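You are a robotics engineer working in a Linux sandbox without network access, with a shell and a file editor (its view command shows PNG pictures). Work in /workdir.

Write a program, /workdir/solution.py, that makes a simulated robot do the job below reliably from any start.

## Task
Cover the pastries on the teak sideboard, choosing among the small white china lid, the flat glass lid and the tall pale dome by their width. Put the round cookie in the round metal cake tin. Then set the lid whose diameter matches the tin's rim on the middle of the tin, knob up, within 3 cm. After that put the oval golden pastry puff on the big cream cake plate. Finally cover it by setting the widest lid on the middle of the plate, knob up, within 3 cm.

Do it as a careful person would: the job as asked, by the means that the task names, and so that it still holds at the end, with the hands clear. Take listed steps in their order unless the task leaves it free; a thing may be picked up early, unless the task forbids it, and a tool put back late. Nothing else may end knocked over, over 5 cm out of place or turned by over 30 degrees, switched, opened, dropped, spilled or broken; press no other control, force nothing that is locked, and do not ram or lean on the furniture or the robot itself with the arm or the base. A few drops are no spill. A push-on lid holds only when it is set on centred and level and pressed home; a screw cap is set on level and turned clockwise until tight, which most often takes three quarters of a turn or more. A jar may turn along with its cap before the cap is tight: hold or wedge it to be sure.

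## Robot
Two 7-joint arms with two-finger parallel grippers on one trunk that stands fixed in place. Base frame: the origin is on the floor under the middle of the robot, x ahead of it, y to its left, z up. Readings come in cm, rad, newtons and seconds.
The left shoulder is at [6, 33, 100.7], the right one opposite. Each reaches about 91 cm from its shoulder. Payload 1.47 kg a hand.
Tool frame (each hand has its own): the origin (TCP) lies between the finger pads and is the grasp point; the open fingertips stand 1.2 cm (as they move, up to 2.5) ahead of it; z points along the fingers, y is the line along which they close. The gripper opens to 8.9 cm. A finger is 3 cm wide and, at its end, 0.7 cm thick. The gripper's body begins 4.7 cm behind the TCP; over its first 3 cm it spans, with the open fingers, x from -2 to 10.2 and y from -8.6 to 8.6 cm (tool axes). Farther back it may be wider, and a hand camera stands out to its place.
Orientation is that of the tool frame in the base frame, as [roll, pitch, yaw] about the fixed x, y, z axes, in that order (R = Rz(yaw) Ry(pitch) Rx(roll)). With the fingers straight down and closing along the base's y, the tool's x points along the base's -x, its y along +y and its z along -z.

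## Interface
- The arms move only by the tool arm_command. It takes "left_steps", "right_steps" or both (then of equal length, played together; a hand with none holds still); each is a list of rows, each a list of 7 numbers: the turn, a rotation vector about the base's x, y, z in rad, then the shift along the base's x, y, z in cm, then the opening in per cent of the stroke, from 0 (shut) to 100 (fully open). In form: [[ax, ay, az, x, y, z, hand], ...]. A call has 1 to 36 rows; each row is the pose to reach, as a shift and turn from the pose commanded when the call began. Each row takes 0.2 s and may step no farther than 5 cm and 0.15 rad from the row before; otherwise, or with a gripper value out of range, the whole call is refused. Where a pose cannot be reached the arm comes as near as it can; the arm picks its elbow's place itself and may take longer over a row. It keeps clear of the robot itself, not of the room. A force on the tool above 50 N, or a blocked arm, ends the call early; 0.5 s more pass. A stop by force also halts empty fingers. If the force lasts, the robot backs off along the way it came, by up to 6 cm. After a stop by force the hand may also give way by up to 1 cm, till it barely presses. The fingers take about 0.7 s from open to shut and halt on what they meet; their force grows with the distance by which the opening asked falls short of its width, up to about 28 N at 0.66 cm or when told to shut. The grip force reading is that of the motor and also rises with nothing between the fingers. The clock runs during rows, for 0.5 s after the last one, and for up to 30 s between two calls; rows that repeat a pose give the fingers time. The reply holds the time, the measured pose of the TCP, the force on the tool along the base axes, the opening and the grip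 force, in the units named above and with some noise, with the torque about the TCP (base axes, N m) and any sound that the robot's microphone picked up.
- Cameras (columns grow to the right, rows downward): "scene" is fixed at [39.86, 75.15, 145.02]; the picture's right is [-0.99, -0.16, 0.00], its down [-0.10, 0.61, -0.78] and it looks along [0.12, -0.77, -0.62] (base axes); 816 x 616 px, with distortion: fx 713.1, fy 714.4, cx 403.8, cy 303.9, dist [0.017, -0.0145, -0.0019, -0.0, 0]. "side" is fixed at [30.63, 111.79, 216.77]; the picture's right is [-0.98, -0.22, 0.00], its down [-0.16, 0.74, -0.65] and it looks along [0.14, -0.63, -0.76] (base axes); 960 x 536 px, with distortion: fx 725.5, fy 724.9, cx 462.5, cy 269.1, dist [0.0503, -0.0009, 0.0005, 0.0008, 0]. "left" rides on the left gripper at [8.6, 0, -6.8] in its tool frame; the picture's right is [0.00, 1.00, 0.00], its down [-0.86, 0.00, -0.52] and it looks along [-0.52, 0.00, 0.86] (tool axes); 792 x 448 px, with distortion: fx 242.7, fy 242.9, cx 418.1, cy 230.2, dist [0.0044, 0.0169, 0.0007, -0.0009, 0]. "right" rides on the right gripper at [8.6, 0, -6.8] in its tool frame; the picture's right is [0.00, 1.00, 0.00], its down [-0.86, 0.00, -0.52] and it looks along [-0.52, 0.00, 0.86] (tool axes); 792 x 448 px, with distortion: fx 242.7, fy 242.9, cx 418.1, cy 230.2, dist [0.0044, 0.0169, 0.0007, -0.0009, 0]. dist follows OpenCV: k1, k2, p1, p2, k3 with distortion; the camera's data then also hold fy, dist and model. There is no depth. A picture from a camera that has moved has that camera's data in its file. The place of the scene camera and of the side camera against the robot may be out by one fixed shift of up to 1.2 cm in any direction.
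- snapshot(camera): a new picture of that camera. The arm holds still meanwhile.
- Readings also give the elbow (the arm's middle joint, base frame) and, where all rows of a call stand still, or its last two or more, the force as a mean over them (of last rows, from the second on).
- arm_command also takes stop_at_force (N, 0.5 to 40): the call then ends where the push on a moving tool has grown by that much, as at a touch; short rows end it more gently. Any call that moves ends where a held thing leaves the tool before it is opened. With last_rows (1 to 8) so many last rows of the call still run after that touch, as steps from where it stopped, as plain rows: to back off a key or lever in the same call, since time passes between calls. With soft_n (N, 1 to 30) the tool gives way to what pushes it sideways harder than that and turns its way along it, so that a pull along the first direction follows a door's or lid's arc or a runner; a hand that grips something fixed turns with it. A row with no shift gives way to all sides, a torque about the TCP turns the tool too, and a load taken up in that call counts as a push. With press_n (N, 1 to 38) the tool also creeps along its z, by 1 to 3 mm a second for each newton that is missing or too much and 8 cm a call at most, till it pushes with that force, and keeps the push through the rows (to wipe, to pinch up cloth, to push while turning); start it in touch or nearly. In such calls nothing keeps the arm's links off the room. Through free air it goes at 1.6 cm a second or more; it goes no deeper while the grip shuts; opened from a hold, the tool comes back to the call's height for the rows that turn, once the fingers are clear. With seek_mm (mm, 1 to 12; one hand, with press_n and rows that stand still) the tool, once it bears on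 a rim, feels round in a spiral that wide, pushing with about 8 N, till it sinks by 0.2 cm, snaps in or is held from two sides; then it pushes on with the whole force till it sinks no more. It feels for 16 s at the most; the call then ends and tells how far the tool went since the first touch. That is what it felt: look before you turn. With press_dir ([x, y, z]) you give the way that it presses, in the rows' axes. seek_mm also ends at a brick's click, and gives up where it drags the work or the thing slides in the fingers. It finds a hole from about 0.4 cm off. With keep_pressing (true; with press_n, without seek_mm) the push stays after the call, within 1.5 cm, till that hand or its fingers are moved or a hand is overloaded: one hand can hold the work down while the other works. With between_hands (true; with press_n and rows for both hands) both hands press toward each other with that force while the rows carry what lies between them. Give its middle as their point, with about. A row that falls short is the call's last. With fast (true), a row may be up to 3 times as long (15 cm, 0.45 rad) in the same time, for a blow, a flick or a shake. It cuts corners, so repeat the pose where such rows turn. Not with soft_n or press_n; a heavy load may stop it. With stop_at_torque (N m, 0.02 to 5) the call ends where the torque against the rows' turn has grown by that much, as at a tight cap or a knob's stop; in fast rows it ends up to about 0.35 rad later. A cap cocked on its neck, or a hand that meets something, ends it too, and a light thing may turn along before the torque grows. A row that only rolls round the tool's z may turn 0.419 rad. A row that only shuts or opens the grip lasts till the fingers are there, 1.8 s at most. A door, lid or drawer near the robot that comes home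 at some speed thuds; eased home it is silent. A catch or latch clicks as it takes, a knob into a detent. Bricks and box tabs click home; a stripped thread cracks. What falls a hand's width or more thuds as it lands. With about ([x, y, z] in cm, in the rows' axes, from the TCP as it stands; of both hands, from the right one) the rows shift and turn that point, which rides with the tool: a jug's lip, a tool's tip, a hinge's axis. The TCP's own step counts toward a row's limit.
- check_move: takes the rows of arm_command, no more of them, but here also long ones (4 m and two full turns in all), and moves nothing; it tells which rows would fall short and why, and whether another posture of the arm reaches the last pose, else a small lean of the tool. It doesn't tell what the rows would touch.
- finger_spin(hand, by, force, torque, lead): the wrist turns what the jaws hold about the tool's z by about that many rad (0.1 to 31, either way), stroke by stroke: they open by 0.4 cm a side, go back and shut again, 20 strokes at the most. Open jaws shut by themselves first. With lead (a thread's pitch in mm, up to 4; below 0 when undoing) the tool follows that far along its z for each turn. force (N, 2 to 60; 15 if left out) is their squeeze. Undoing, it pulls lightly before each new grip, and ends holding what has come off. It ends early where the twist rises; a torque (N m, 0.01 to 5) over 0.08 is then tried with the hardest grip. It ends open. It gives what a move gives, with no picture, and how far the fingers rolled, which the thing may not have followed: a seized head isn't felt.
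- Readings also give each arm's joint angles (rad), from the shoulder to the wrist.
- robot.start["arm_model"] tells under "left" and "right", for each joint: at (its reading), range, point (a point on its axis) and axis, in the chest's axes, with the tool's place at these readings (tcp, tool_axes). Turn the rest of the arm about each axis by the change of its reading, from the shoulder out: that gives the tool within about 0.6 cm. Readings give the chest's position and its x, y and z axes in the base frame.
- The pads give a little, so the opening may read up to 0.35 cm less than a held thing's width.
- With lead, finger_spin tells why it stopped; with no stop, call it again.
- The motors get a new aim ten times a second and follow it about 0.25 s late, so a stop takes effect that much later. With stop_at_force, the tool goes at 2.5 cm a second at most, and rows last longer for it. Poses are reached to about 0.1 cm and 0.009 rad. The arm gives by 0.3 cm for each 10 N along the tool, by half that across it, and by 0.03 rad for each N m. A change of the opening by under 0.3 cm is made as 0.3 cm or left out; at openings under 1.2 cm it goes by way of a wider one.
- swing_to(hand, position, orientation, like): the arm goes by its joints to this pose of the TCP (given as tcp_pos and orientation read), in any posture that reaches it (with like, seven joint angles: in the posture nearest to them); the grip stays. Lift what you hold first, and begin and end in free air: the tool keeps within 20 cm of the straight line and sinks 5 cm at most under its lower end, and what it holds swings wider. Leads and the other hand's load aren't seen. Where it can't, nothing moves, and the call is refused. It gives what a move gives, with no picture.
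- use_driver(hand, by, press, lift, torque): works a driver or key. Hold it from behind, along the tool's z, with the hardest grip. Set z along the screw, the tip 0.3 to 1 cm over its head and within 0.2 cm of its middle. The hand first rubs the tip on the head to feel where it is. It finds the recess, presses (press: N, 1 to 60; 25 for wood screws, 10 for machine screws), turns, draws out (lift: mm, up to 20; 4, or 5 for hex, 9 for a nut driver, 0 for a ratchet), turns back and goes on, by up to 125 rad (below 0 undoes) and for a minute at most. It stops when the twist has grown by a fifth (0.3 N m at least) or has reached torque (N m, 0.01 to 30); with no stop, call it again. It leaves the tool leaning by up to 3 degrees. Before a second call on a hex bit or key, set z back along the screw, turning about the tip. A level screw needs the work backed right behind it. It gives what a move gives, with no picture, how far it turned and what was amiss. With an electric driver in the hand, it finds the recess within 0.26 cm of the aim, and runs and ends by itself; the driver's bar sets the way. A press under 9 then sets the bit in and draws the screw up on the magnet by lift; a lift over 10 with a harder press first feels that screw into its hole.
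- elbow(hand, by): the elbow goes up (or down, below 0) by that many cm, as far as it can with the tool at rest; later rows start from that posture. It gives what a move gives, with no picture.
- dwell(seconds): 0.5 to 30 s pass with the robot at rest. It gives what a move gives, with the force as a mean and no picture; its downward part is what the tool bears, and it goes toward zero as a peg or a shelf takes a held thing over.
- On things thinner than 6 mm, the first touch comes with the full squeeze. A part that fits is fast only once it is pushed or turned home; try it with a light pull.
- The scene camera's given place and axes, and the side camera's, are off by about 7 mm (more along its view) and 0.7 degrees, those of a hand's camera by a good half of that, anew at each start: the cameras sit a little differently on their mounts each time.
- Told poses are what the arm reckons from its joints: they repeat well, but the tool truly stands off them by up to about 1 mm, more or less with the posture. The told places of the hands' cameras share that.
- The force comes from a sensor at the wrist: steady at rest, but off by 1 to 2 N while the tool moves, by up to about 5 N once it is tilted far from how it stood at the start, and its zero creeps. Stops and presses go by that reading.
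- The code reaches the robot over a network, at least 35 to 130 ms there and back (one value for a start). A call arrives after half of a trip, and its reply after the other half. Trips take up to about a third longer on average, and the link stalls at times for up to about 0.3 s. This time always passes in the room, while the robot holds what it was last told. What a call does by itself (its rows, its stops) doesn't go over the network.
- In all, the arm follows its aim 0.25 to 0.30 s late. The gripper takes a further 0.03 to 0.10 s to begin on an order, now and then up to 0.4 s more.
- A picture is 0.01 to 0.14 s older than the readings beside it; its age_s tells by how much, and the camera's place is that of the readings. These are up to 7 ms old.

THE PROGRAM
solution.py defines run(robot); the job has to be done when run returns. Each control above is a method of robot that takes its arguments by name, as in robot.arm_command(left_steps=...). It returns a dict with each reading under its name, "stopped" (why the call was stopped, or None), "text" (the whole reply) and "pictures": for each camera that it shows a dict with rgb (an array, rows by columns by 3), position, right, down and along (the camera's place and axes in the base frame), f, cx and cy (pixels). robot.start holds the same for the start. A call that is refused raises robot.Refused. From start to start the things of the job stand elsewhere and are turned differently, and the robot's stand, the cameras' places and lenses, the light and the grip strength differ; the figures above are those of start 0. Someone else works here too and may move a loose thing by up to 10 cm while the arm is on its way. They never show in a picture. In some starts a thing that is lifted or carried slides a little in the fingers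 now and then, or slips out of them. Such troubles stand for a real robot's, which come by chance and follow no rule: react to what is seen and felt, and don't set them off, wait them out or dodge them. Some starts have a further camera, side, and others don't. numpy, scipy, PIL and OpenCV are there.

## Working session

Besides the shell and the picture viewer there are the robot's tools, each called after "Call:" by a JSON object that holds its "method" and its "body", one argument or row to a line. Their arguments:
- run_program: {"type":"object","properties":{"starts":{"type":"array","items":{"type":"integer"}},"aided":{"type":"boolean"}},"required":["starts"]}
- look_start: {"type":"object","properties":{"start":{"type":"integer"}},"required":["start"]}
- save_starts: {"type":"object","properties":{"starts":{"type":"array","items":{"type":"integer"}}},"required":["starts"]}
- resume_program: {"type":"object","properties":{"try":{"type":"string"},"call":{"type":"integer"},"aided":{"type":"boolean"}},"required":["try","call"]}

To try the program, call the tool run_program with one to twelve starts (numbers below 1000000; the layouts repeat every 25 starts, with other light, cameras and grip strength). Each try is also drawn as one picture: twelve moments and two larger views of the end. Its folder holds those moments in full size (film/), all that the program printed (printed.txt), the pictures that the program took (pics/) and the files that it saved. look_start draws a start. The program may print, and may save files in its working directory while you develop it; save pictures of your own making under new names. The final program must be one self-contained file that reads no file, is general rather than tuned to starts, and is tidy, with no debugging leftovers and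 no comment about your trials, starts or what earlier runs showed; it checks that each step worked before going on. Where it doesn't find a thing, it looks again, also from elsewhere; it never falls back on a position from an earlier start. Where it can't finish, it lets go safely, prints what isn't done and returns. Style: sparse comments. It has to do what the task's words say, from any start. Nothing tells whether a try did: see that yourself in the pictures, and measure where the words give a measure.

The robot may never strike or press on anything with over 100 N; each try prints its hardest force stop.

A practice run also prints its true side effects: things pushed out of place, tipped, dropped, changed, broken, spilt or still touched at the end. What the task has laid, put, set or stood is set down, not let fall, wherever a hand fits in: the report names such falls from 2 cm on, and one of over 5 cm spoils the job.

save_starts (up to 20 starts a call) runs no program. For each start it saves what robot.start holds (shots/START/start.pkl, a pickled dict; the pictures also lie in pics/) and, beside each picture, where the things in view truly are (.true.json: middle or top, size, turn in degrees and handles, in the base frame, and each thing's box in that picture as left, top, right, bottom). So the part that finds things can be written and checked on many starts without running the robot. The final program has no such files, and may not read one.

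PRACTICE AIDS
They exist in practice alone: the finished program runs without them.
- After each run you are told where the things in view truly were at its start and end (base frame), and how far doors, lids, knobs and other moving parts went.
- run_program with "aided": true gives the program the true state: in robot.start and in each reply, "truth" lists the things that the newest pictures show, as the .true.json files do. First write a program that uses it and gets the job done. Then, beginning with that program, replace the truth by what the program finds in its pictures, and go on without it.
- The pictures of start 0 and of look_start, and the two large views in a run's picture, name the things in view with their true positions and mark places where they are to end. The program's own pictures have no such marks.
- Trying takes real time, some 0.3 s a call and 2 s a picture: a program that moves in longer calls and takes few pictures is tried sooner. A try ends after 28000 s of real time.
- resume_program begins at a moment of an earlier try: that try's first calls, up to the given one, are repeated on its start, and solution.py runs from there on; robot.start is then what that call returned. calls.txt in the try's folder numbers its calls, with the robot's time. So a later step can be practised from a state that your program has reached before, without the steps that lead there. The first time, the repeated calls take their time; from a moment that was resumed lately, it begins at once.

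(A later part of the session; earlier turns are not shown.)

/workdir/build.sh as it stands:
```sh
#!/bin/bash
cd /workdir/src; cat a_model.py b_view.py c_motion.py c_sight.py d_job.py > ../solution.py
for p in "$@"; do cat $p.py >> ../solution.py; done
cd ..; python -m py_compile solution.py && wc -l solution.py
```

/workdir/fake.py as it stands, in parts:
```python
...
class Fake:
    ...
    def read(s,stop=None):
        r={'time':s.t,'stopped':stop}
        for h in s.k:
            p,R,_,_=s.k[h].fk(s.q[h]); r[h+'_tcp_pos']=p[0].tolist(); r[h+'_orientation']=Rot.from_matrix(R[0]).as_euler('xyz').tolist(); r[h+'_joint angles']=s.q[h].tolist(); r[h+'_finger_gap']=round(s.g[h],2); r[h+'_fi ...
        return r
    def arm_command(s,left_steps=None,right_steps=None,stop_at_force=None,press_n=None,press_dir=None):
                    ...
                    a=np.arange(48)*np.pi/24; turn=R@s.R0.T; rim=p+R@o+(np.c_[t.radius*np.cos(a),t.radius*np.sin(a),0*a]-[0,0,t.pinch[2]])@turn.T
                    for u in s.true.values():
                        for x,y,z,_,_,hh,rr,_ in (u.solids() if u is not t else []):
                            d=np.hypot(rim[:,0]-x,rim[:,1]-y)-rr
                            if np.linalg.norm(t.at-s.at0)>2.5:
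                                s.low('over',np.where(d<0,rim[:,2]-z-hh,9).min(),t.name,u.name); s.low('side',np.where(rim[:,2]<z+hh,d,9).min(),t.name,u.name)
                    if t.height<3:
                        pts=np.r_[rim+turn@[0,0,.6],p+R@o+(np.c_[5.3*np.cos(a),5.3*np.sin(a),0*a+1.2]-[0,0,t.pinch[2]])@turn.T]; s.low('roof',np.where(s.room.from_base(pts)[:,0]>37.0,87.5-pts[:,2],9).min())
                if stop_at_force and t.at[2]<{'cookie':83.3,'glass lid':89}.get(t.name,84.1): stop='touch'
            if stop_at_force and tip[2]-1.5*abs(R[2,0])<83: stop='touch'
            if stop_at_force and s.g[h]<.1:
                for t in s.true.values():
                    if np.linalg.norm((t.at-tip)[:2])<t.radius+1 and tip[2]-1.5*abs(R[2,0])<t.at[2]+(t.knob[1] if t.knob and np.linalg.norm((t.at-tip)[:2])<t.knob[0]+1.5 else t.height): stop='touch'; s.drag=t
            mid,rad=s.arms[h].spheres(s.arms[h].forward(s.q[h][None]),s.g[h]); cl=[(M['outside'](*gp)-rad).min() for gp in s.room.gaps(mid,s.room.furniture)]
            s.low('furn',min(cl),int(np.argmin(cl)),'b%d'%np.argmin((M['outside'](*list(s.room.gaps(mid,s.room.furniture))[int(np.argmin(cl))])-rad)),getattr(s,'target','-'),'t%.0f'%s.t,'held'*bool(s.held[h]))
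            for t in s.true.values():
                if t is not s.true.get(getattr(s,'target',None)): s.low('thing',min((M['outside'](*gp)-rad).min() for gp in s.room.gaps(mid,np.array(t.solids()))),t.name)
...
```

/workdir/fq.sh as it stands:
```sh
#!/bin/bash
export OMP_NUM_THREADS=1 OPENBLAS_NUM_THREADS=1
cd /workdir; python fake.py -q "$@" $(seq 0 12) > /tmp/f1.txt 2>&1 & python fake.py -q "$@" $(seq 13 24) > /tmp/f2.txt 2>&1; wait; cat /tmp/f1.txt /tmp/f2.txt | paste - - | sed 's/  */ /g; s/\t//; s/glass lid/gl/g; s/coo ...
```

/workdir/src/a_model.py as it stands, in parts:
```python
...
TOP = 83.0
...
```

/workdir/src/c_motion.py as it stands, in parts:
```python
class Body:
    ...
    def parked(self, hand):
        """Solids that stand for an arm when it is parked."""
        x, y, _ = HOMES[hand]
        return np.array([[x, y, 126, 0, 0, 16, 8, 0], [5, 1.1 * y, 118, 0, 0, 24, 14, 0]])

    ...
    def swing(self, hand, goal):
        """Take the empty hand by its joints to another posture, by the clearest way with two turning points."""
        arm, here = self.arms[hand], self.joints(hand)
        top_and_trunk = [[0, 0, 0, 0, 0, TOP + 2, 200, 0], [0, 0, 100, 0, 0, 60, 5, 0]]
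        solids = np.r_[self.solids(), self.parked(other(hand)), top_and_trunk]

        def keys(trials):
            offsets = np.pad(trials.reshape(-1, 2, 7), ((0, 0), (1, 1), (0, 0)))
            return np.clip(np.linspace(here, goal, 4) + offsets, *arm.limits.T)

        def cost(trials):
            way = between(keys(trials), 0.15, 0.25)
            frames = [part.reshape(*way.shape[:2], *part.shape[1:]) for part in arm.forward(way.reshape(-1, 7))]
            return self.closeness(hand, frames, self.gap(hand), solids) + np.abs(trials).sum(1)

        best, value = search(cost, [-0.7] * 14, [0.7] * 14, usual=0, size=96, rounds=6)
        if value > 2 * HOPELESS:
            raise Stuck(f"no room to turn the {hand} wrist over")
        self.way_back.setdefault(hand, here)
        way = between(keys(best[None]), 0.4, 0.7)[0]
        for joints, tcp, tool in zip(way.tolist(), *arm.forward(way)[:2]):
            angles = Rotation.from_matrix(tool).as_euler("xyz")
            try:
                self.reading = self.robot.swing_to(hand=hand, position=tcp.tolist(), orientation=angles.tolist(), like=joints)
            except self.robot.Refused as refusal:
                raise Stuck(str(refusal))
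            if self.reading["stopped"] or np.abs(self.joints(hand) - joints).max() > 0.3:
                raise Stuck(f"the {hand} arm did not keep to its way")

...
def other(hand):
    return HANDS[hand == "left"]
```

View /workdir/m.png

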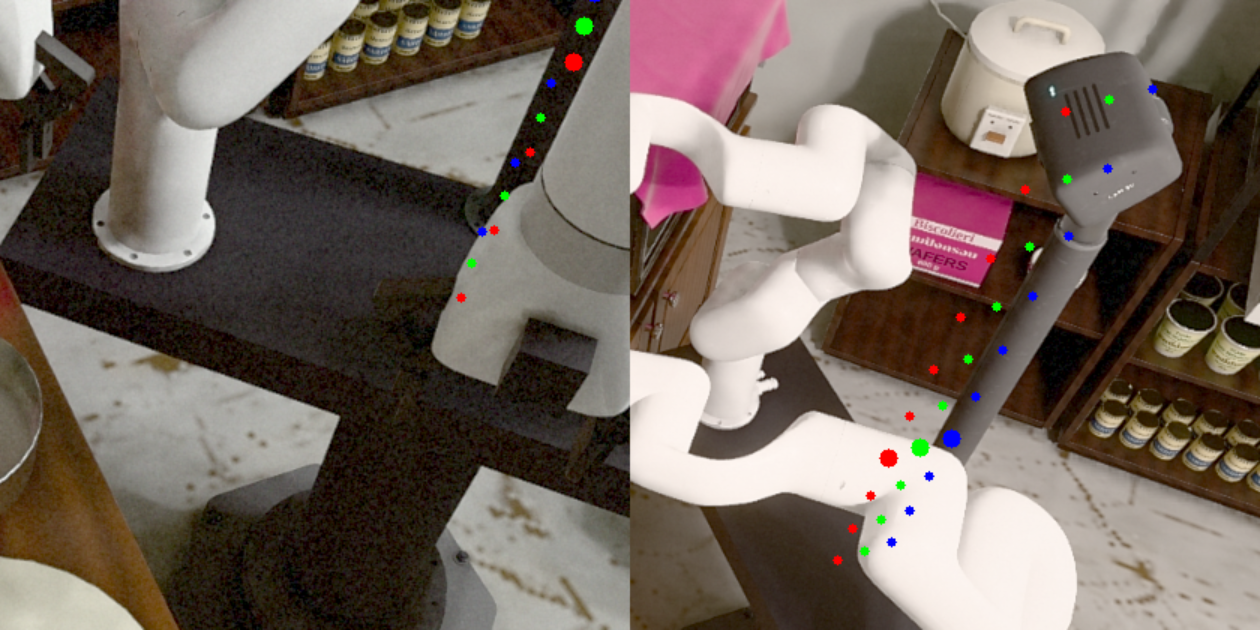

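```bash
cd /workdir; python - <<'EOF'
def sub(f,a,b):
    s=open(f).read(); assert s.count(a)==1,(f,a,s.count(a)); open(f,'w').write(s.replace(a,b))
C='src/c_motion.py'
sub(C,'''        top_and_trunk = [[0, 0, 0, 0, 0, TOP + 2, 200, 0], [0, 0, 100, 0, 0, 60, 5, 0]]
        solids = np.r_[self.solids(), self.parked(other(hand)), top_and_trunk]
''','''        solids = np.r_[self.solids(), self.parked(other(hand)), [[0, 0, 0, 0, 0, TOP + 2, 200, 0]]]
''')
sub(C,'''        """Solids that stand for an arm when it is parked."""''','''        """Solids that stand for an arm when it is parked, and for the robot's mast."""''')
sub(C,'''[5, 1.1 * y, 118, 0, 0, 24, 14, 0]])''','''[5, 1.1 * y, 118, 0, 0, 24, 14, 0], [-10, 0, 110, 0, 0, 50, 4, 0]])''')
EOF
(timeout 570 ./fq.sh | cut -c1-330)
```

```text
== 0 t=109 cpu=3 furn 1.0 0 b0 gl t42 held thing 1.2 tin arm 14.0 left b27/15 t62 puff brink 4.8 puff roof 0.5 over 1.9 gl plate side 1.5 dome tin ck l11 | gl l13 | puff l13 | dome l2 |
== 1 t=118 cpu=4 furn 0.8 2 b5 - t0 thing 0.9 tin arm 11.1 left b27/15 t28 ck brink 4.3 puff roof 0.5 over 1.9 gl plate side 1.5 dome tin ck l25 | gl l15 | puff l12 | dome l1 |
== 2 t=132 cpu=9 furn 0.7 0 b10 gl t44 thing 0.8 tin arm 12.9 left b27/15 t85 puff brink 6.8 puff roof 0.5 over 1.9 gl plate side 1.5 dome tin ck l20 | gl l79 | puff l41! | CLEAR puff 7 | puff l38! | puff l13 | dome l2 |
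== 3 t=110 cpu=4 furn 1.0 0 b0 gl t42 held thing 1.2 tin arm 12.7 right b15/5 t0 - brink 4.2 puff roof 0.5 over 1.9 gl plate side 1.5 dome tin ck l11 | gl l13 | puff l26 | dome l2 |
== 4 t=110 cpu=3 furn -0.4 2 b8 - t0 thing 1.2 tin arm 13.1 left b27/15 t60 puff brink 9.2 puff roof 0.5 over 1.9 gl plate side 1.5 dome tin ck l17 | gl l14 | puff l16 | dome l1 |
== 5 t=128 cpu=7 furn 1.0 0 b20 gl t41 thing 1.0 dome arm 13.2 left b26/15 t75 puff brink 6.9 puff roof 0.5 over 1.9 gl plate side 1.5 dome tin ck l13 | gl l13 | puff l52! | CLEAR puff 7 | puff l49! | puff l11 | dome l1 |
== 6 t=112 cpu=3 furn 0.9 0 b0 gl t46 held thing 0.9 tin arm 13.8 right b15/5 t0 - brink 5.1 puff roof 0.5 over 1.9 gl plate side 1.5 dome tin ck l18 | gl l15 | puff l16 | dome l0 |
== 7 t=131 cpu=6 furn 0.9 0 b0 gl t45 held thing 1.2 tin arm 10.3 left b27/15 t83 puff brink 4.7 ck roof 0.5 over 1.9 gl plate side 1.5 dome tin ck l11 | gl l14 | puff l35! | CLEAR puff 6 | puff l35! | puff l12 | dome l2 |
== 8 t=136 cpu=7 furn 1.1 0 b0 gl t44 held thing 1.2 tin arm 12.4 left b27/15 t64 puff brink 4.7 puff roof 0.5 over 1.9 gl plate side 1.5 dome tin ck l11 | gl l13 | puff l46! | CLEAR puff 8 | puff l40! | puff l15 | dome l2 |
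== 9 t=108 cpu=4 furn 0.0 3 b5 - t0 thing 0.1 dome arm 6.9 left b27/15 t13 ck brink 3.5 ck roof 0.5 over 1.9 gl plate side 1.5 dome tin ck l13 | gl l13 | puff l26 | dome l1 |
== 10 t=213 cpu=14 furn 0.3 0 b20 gl t65 held thing 1.2 tin arm 24.1 left b5/15 t0 - swf 2.1 t91 swt 3.0 t91 brink 5.5 ck roof 0.5 over 2.0 gl plate side 1.5 dome tin ck r13~ | gl r22 | puff r43~! | CLEAR puff 8 | puff r34~! | puff r20~! | CLEAR puff 1 | dome r2 |
== 11 t=132 cpu=6 furn 0.7 0 b0 gl t46 thing 0.6 tin arm 14.3 left b27/15 t81 puff brink 6.9 puff roof 0.5 over 1.9 gl plate side 1.5 dome tin ck l30 | gl l20 | puff l39! | CLEAR puff 7 | puff l38! | puff l14 | dome l2 |
== 12 t=136 cpu=8 furn 1.0 0 b0 gl t72 held thing 0.9 tin arm 9.5 left b27/15 t35 ck brink 3.8 puff roof 0.5 over 1.9 gl plate side 1.5 dome tin ck l63 | CLEAR ck 6 | ck l33 | ck l10 | gl l14 | puff l12 | dome l1 |
== 13 t=116 cpu=4 furn 1.0 0 b0 gl t49 held thing 1.2 tin arm 6.4 left b27/15 t67 puff brink 6.1 puff roof 0.5 over 1.9 gl plate side 1.5 dome tin ck l17 | gl l15 | puff l16 | dome l2 |
== 14 t=111 cpu=3 furn -0.1 2 b5 - t0 thing 1.2 tin arm 12.9 right b15/5 t1 - brink 4.1 ck roof 0.5 over 1.9 gl plate side 1.4 dome tin ck l11 | gl l13 | puff l15 | dome l2 |
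== 15 t=153 cpu=7 furn 1.0 0 b0 gl t66 held thing 0.3 dome arm 13.7 left b27/15 t106 puff brink 5.0 puff roof 0.5 over 1.9 gl plate side 1.5 dome tin ck l48 | CLEAR ck 5 | ck l34 | ck l10 | gl l14 | puff l26! | CLEAR puff 5 | puff l20! | puff l10 | dome l3 |
== 16 t=113 cpu=4 furn 1.1 0 b0 gl t47 held thing 0.8 tin arm 11.8 left b27/15 t60 puff brink 5.5 puff roof 0.5 over 1.9 gl plate side 1.5 dome tin ck l25 | gl l14 | puff l18 | dome l2 |
== 17 t=131 cpu=5 furn 0.9 0 b0 gl t43 held thing 1.2 tin arm 10.4 left b27/15 t83 puff brink 4.2 puff roof 0.5 over 1.9 gl plate side 1.5 dome tin ck l11 | gl l13 | puff l38! | CLEAR puff 7 | puff l33! | puff l13 | dome l2 |
== 18 t=127 cpu=5 furn 1.0 0 b0 gl t44 held thing 1.2 tin arm 11.3 left b27/15 t76 puff brink 6.7 puff roof 0.5 over 1.9 gl plate side 1.5 dome tin ck l11 | gl l13 | puff l26! | CLEAR puff 7 | puff l33! | puff l8 | dome l2 |
== 19 t=137 cpu=10 furn 0.7 0 b0 gl t63 thing 0.0 tin arm 22.8 left b27/15 t32 ck brink 5.8 ck roof 0.5 over 1.9 gl plate side 1.5 dome tin ck l66 | CLEAR ck 5 | ck l34 | ck l24 | gl l40 | puff l26 | dome r7 |
== 20 t=110 cpu=3 furn 1.0 0 b0 gl t45 held thing 1.0 dome arm 8.2 left b27/15 t64 puff brink 6.4 puff roof 0.5 over 1.9 gl plate side 1.5 dome tin ck l22 | gl l13 | puff l17 | dome l2 |
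== 21 t=135 cpu=7 furn -0.0 1 b15 puff t68 thing 0.7 dome arm 6.0 left b26/15 t62 puff brink 6.9 puff roof 0.5 over 1.9 gl plate side 1.5 dome tin ck l26 | gl l14 | puff l55! | CLEAR puff 9 | puff l44! | puff l14 | dome l1 |
== 22 t=126 cpu=7 furn 1.0 0 b0 gl t43 held thing 0.0 dome arm 10.3 left b27/15 t75 puff brink 4.6 ck roof 0.5 over 1.9 gl plate side 1.5 dome tin ck l10 | gl l13 | puff l41! | CLEAR puff 9 | puff l43! | puff l8 | dome l2 |
== 23 t=130 cpu=9 furn -0.6 2 b9 - t0 thing 0.5 dome arm 15.1 left b27/15 t77 puff brink 3.9 ck roof 0.5 over 1.9 gl plate side 1.5 dome tin ck l10 | gl l13 | puff l61! | CLEAR puff 9 | puff l62! | puff l10 | dome l2 |
== 24 t=109 cpu=3 furn 1.0 0 b0 gl t45 held thing 1.2 tin arm 11.5 left b27/15 t59 puff brink 8.1 puff roof 0.5 over 1.9 gl plate side 1.5 dome tin ck l21 | gl l13 | puff l15 | dome l0 |
```

```bash
cd /workdir; (timeout 575 ./fq.sh -m 3 | cut -c1-400)
```

```text
== 0 t=148 cpu=16 furn -1.8 0 b0 gl t42 thing 0.5 dome arm 8.3 left b26/15 t94 puff brink 3.5 ck roof 1.1 over 0.6 gl plate side 1.4 dome tin ck l11 | ck l10 | gl l13 | gl l353! | CLEAR gl 7 | gl l296! | DRAW | gl l5 | puff l14 | puff l52! | CLEAR puff 8 | puff l51! | puff l10 | dome l1 | dome l0 |
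== 1 t=155 cpu=17 furn -2.9 0 b10 gl t51 thing 0.9 tin arm 8.7 left b27/15 t84 puff brink 6.9 puff roof 1.1 over 1.2 gl plate side 1.4 dome tin ck l25 | ck l14 | gl l14 | gl l503 | CLEAR gl 7 | gl l362! | DRAW | gl l5 | puff l20 | puff l64! | CLEAR puff 9 | puff l64! | puff l9 | dome l1 | dome l0 |
== 2 t=152 cpu=20 furn -2.6 0 b10 gl t46 thing 0.6 dome arm 13.5 right b15/5 t0 - brink 4.4 ck roof 1.1 over 1.2 gl plate side 1.4 dome tin ck l20 | ck l11 | gl l58 | gl l496 | CLEAR gl 7 | gl l348! | DRAW | gl l5 | puff l41! | CLEAR puff 7 | puff l38! | puff l48! | CLEAR puff 6 | puff l49! | puff l14 | dome l3 | dome l0 |
== 3 t=166 cpu=12 furn -0.2 0 b10 gl t60 held thing 0.1 dome arm 12.7 right b15/5 t0 - brink 6.9 puff roof 0.1 over 1.5 gl plate side 1.0 dome tin ck l11 | ck l29 | gl l16 | gl l44! | CLEAR gl 4 | gl l49! | gl l4 | puff l26 | puff l39! | CLEAR puff 7 | puff l32! | puff l8 | dome l1 | dome l0 |
== 4 t=117 cpu=5 furn -0.4 2 b8 - t0 thing 1.2 tin arm 12.9 left b27/15 t68 puff brink 4.0 ck roof 1.1 over 0.8 gl plate side 1.5 dome tin ck l17 | ck l11 | gl l15 | gl l5 | puff l16 | puff l10 | dome l1 | dome l0 |
== 5 t=137 cpu=13 furn -3.0 0 b0 gl t51 thing 0.1 dome arm 20.1 left b27/15 t94 puff brink 6.4 puff roof 1.1 over 1.2 gl plate side 1.2 dome tin ck l13 | ck l36 | gl l14 | gl l506 | CLEAR gl 8 | gl l364! | DRAW | gl l5 | puff l45 | puff l24 | dome l1 | dome l0 |
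== 6 t=149 cpu=15 furn -1.3 0 b0 gl t67 thing -0.1 dome arm 13.8 right b15/5 t0 - brink 6.0 ck roof 1.1 over 1.2 gl plate side 1.2 dome tin ck l18 | ck l59 | CLEAR ck 9 | ck l41 | ck l10 | gl l14 | gl l256! | CLEAR gl 6 | gl l271! | DRAW | gl l5 | puff l16 | puff l28 | dome l1 | dome l0 |
== 7 t=118 cpu=7 furn -0.1 0 b0 gl t49 held thing 1.2 tin arm 8.6 left b27/15 t68 puff brink 4.2 ck roof 1.0 over 1.0 gl plate side 1.7 dome tin ck l11 | ck l12 | gl l15 | gl l16 | puff l35! | CLEAR puff 6 | puff l34! | puff l14 | dome l2 | dome l0 |
== 8 t=163 cpu=14 furn 1.9 2 b25 puff t94 thing 0.0 dome arm 11.8 left b27/15 t89 puff brink 6.0 ck roof 1.1 over 0.6 gl plate side 1.5 dome tin ck l11 | ck l93 | CLEAR ck 8 | ck l33 | ck l10 | gl l13 | gl l5 | puff l41! | CLEAR puff 8 | puff l40! | puff l34! | CLEAR puff 5 | puff l39! | puff l13 | dome l1 | dome l0 |
== 9 t=129 cpu=14 furn -1.9 0 b0 gl t48 thing 0.1 puff arm 7.2 left b27/15 t11 ck brink 6.9 ck roof 1.1 over 1.2 gl plate side 1.1 dome tin ck l13 | ck l57 | CLEAR ck 1 | gl l13 | gl l389! | CLEAR gl 6 | gl l302! | DRAW | gl l5 | puff l26 | puff l14 | dome l1 | dome l0 |
== 10 t=226 cpu=22 furn -0.1 0 b10 gl t92 held thing 0.8 dome arm 24.1 left b5/15 t0 - swf 2.5 t130 swt 2.6 t42 brink 6.8 puff roof 0.1 over 1.3 gl plate side 0.6 gl tin ck r13~ | ck r23~ | gl r22 | gl r38! | CLEAR gl 4 | gl r48! | gl r13 | puff r43~! | CLEAR puff 8 | puff r34~! | puff r33~! | CLEAR puff 1 | dome r2 | dome r1 |
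== 11 t=131 cpu=13 furn -2.7 0 b0 gl t49 thing 0.8 tin arm 17.4 right b15/5 t1 - brink 7.2 ck roof 1.1 over 1.2 gl plate side 1.3 dome tin ck l30 | ck l11 | gl l13 | gl l500 | CLEAR gl 7 | gl l356! | DRAW | gl l5 | puff l39! | CLEAR puff 7 | puff l25! | puff l16 | dome l1 | dome l0 |
== 12 t=170 cpu=21 furn -3.0 0 b0 gl t86 thing -0.1 dome arm 4.3 right b27/5 t167 dome brink 6.8 ck roof 1.0 over 1.2 gl plate side 1.4 dome tin ck l63 | CLEAR ck 6 | ck l33 | ck r63 | CLEAR ck 8 | ck r68 | ck r13 | gl r21 | gl r518 | CLEAR gl 10 | gl l408! | DRAW | gl r8 | puff r18 | puff r26 | dome r1 | dome r1 |
== 13 t=128 cpu=12 furn -1.0 0 b0 gl t46 thing 0.2 dome arm 11.6 left b27/15 t13 ck brink 5.3 ck roof 1.1 over 1.2 gl plate side 0.8 dome tin ck l17 | ck l10 | gl l14 | gl l194! | CLEAR gl 5 | gl l271! | DRAW | gl l5 | puff l20 | puff l32 | dome l0 | dome l0 |
== 14 t=154 cpu=16 furn -3.2 0 b0 gl t47 thing 0.2 tin arm 5.7 left b26/15 t101 puff brink 7.0 puff roof 1.1 over 1.2 gl plate side 1.3 dome tin ck l11 | ck l30 | gl l14 | gl l515! | CLEAR gl 8 | gl l403! | DRAW | gl l5 | puff l16 | puff l48! | CLEAR puff 7 | puff l46! | puff l10 | dome l1 | dome l0 |
== 15 t=176 cpu=22 furn -3.1 0 b0 gl t67 thing 0.1 dome arm 9.5 left b26/15 t107 puff brink 5.9 ck roof 1.1 over 1.2 gl plate side 1.6 dome tin ck l48 | CLEAR ck 5 | ck l34 | ck l97 | CLEAR ck 11 | ck l65 | ck l10 | gl l13 | gl l512! | CLEAR gl 7 | gl l378! | DRAW | gl l6 | puff l26! | CLEAR puff 5 | puff l19! | puff l17! | CLEAR puff 5 | puff l18 | puff l11 | dome l3 | dome l0 |
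== 16 t=160 cpu=17 furn -3.2 0 b10 gl t78 thing 0.4 tin arm 10.9 left b26/15 t43 ck brink 6.0 ck roof 1.1 over 1.2 gl plate side 1.5 dome tin ck l25 | ck l98 | CLEAR ck 8 | ck l65 | ck l10 | gl l15 | gl l512! | CLEAR gl 7 | gl l394! | DRAW | gl l5 | puff l17 | puff l12 | dome l2 | dome l0 |
== 17 t=126 cpu=11 furn -2.3 0 b10 gl t43 thing 1.2 tin arm 11.9 left b27/15 t76 puff brink 4.2 puff roof 1.1 over 1.3 gl plate side 1.5 dome tin ck l11 | ck l13 | gl l13 | gl l488 | CLEAR gl 6 | gl l340! | DRAW | gl l5 | puff l22 | puff l9 | dome l1 | dome l0 |
== 18 t=137 cpu=8 furn 1.4 0 b20 gl t71 held thing 0.1 dome arm 12.6 left b27/15 t87 puff brink 6.0 ck roof 1.1 over 0.6 gl plate side 1.8 dome tin ck l11 | ck l48 | CLEAR ck 8 | ck l36 | ck l10 | gl l14 | gl l6 | puff l24! | CLEAR puff 7 | puff l33! | puff l17 | dome l2 | dome l0 |
== 19 t=161 cpu=18 furn 0.1 0 b0 gl t91 held thing 0.7 tin arm 18.1 right b38/36 t74 gl brink 4.5 puff roof 0.8 over 0.7 gl plate side 1.3 dome tin ck l66 | CLEAR ck 5 | ck l34 | ck l58 | CLEAR ck 7 | ck l38 | ck l34 | gl l643 | CLEAR gl 4 | gl r73 | gl l18 | puff l25 | puff l10 | dome r4 | dome r3 |
== 20 t=137 cpu=6 furn 1.9 0 b0 gl t48 held thing 1.2 tin arm 8.3 left b27/15 t14 ck brink 4.6 ck roof 1.1 over 0.6 gl plate side 1.0 dome tin ck l22 | ck l13 | gl l13 | gl l5 | puff l17 | puff l39! | CLEAR puff 2 | puff l39! | puff l12 | dome l1 | dome l0 |
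== 21 t=116 cpu=10 furn -0.2 0 b0 gl t51 held thing 1.2 tin arm 5.7 left b29/15 t68 puff brink 4.6 puff roof 0.7 over 1.0 gl plate side 1.3 dome tin ck l26 | ck l10 | gl l14 | gl l25 | puff l55! | CLEAR puff 9 | puff l46! | puff l43 | dome l1 | dome l0 |
== 22 t=132 cpu=16 furn -3.2 0 b0 gl t43 thing 0.4 tin arm 13.9 left b27/15 t10 ck brink 4.1 ck roof 1.1 over 1.2 gl plate side 1.4 dome tin ck l10 | ck l10 | gl l13 | gl l512! | CLEAR gl 8 | gl l399! | DRAW | gl l5 | puff l38! | CLEAR puff 9 | puff l43! | puff l14 | dome l1 | dome l0 |
== 23 t=128 cpu=15 furn -3.0 0 b0 gl t44 thing 0.9 tin arm 16.4 right b15/5 t1 - brink 4.3 puff roof 1.1 over 1.2 gl plate side 1.5 dome tin ck l10 | ck l13 | gl l13 | gl l504 | CLEAR gl 7 | gl l360! | DRAW | gl l5 | puff l60! | CLEAR puff 9 | puff l61! | puff l21 | dome l1 | dome l0 |
== 24 t=128 cpu=11 furn -2.4 0 b0 gl t43 thing 1.1 tin arm 12.6 left b25/15 t76 puff brink 4.8 ck roof 1.1 over 0.6 gl plate side 1.4 dome tin ck l21 | ck l12 | gl l13 | gl l491 | CLEAR gl 8 | gl l340! | DRAW | gl l5 | puff l12 | puff l22 | dome l2 | dome l0 |
```

```bash
cd /workdir; export OMP_NUM_THREADS=1; (for s in 1 2 3 4 5; do timeout 110 python fake.py -q -m $s 35 ; done > /tmp/a.txt & for s in 7 8 9 10 11; do timeout 110 python fake.py -q -m $s 60; done > /tmp/b.txt; wait; cat /tmp/a.txt /tmp/b.txt | sed 's/glass lid/gl/g; s/cookie/ck/g; s/[(),'"'"']/ /g; s/  */ /g' | cut -c1-330)
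```

```text
== 35 t=240 cpu=21 furn -1.9 0 b0 gl t88 thing 0.2 tin arm 15.8 left b20/38 t0 - swf 2.1 t135 swt 3.0 t135 brink 7.1 puff roof 0.8 over 1.3 gl plate side 1.3 dome tin 
 ck r13~ | ck r19~ | gl r27 | gl r473! | CLEAR gl 10 | gl r399! | DRAW | gl r10 | puff r44~! | CLEAR puff 8 | puff r34~! | puff r14~ | dome r2 | dome r2 |
== 35 t=318 cpu=34 furn 0.2 1 b5 puff t214 thing 0.0 puff arm 15.8 left b20/38 t0 - swf 1.7 t45 swt 1.9 t206 brink 6.0 ck roof 1.1 over 0.3 gl plate side 1.0 dome tin 
 ck r13~ | ck r88~ | CLEAR ck 6 | ck r43~ | ck r12~ | gl r27 | gl r25 | puff r44~! | CLEAR puff 8 | puff r34~! | puff r53~! | CLEAR puff 10 | puff r50~! | puff r16~ | dome r2 | dome r2 |
== 35 t=224 cpu=24 furn -2.5 0 b0 gl t88 thing 1.2 tin arm 15.8 left b20/38 t0 - swf 2.1 t130 swt 2.8 t155 brink 4.3 ck roof 0.4 over 1.3 gl plate side 1.6 dome tin 
 ck r13~ | ck r13~ | gl r27 | gl r508! | CLEAR gl 9 | gl r376 | DRAW | gl r35 | puff r44~! | CLEAR puff 8 | puff r34~! | puff r20~ | dome r2 | dome r2 |
== 35 t=273 cpu=33 furn -1.5 0 b10 gl t88 thing 0.3 tin arm 15.8 left b20/38 t0 - swf 1.6 t162 swt 2.7 t162 brink 5.1 ck roof 1.1 over 0.8 gl plate side 0.8 dome tin 
 ck r13~ | ck r13~ | gl r27 | gl r372! | CLEAR gl 6 | gl r349 | DRAW | gl r33 | puff r43~! | CLEAR puff 8 | puff r33~! | puff r39~! | CLEAR puff 8 | puff r30~! | puff r42~! | CLEAR puff 1 | dome r2 | dome r1 |
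== 35 t=225 cpu=26 furn -0.7 0 b10 gl t92 thing 0.8 puff arm 15.8 left b20/38 t0 - swf 2.1 t129 swt 2.9 t45 brink 5.1 puff roof 1.1 over 0.9 gl plate side 1.3 dome tin 
 ck r13~ | ck r32~ | gl r27 | gl r179! | CLEAR gl 5 | gl r214! | DRAW | gl r17 | puff r44~! | CLEAR puff 8 | puff r34~! | puff r24~ | dome r2 | dome r1 |
== 60 t=278 cpu=29 furn -0.8 4 b36 gl t94 held thing 0.8 tin arm 17.4 left b20/38 t0 - swf 2.1 t134 swt 1.9 t165 brink 6.8 puff roof -0.0 over 2.2 gl plate side 1.3 dome tin 
 ck r13~ | ck r16~ | gl r26 | gl r117! | CLEAR gl 5 | gl r90! | Trying again: the place for the gl is out of reach | gl r104! | CLEAR gl 5 | gl r149! | puff r44~! | CLEAR puff 8 | puff r34~! | puff r27~! | CLEAR puff 9 | puff r22~ | puff r14~ | dome r2 | dome r1 |
== 60 t=269 cpu=26 furn 0.0 1 b5 puff t163 thing 1.2 tin arm 17.4 left b20/38 t0 - swf 2.1 t120 swt 1.5 t155 brink 6.8 puff roof 1.0 over 1.1 gl plate side 1.1 dome tin 
 ck r13~ | ck r16~ | gl r26 | gl r36 | puff r44~! | CLEAR puff 8 | puff r34~! | puff r67~! | CLEAR puff 10 | puff r61~! | puff r17~ | dome r4 | dome r2 |
== 60 t=240 cpu=25 furn -1.0 4 b36 gl t90 thing 0.9 tin arm 17.4 left b20/38 t0 - swf 2.1 t134 swt 2.7 t134 brink 5.6 puff roof 1.1 over 0.4 gl plate side 1.3 dome tin 
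 ck r13~ | ck r13~ | gl r26 | gl r234! | CLEAR gl 7 | gl r278! | DRAW | gl r30 | puff r44~! | CLEAR puff 8 | puff r34~! | puff r28~ | dome r1 | dome r1 |
== 60 t=293 cpu=32 furn -2.6 0 b10 gl t92 thing 0.6 dome arm 17.4 left b20/38 t0 - swf 2.1 t136 swt 2.1 t172 brink 6.9 puff roof 1.1 over 1.3 gl plate side 1.6 dome tin 
 ck r13~ | ck r28~ | gl r26 | gl r536 | CLEAR gl 7 | gl r487! | DRAW | gl r32 | puff r44~! | CLEAR puff 8 | puff r34~! | puff r34~! | CLEAR puff 8 | puff r29~! | puff r16~! | CLEAR puff 1 | dome r1 | dome r1 |
== 60 t=229 cpu=22 furn -2.1 0 b10 gl t88 thing 0.8 dome arm 17.4 left b20/38 t0 - swf 2.1 t129 swt 2.8 t129 brink 10.5 puff roof 1.1 over 0.4 gl plate side 1.1 dome tin 
 ck r13~ | ck r22~ | gl r26 | gl r498! | CLEAR gl 6 | gl r404! | DRAW | gl r8 | puff r44~! | CLEAR puff 8 | puff r34~! | puff r21~ | dome r1 | dome r1 |
```

```bash
cd /workdir; ./build.sh; cp -r src bak/src_096; cp solution.py bak/solution_096.py; python -m pyflakes solution.py 2>&1 | head; awk 'length>135' solution.py | wc -l; grep -nE 'truth|open\(|pickle|TRUE' solution.py
```

```text
1303 solution.py
python3.13: No module named pyflakes
1
```

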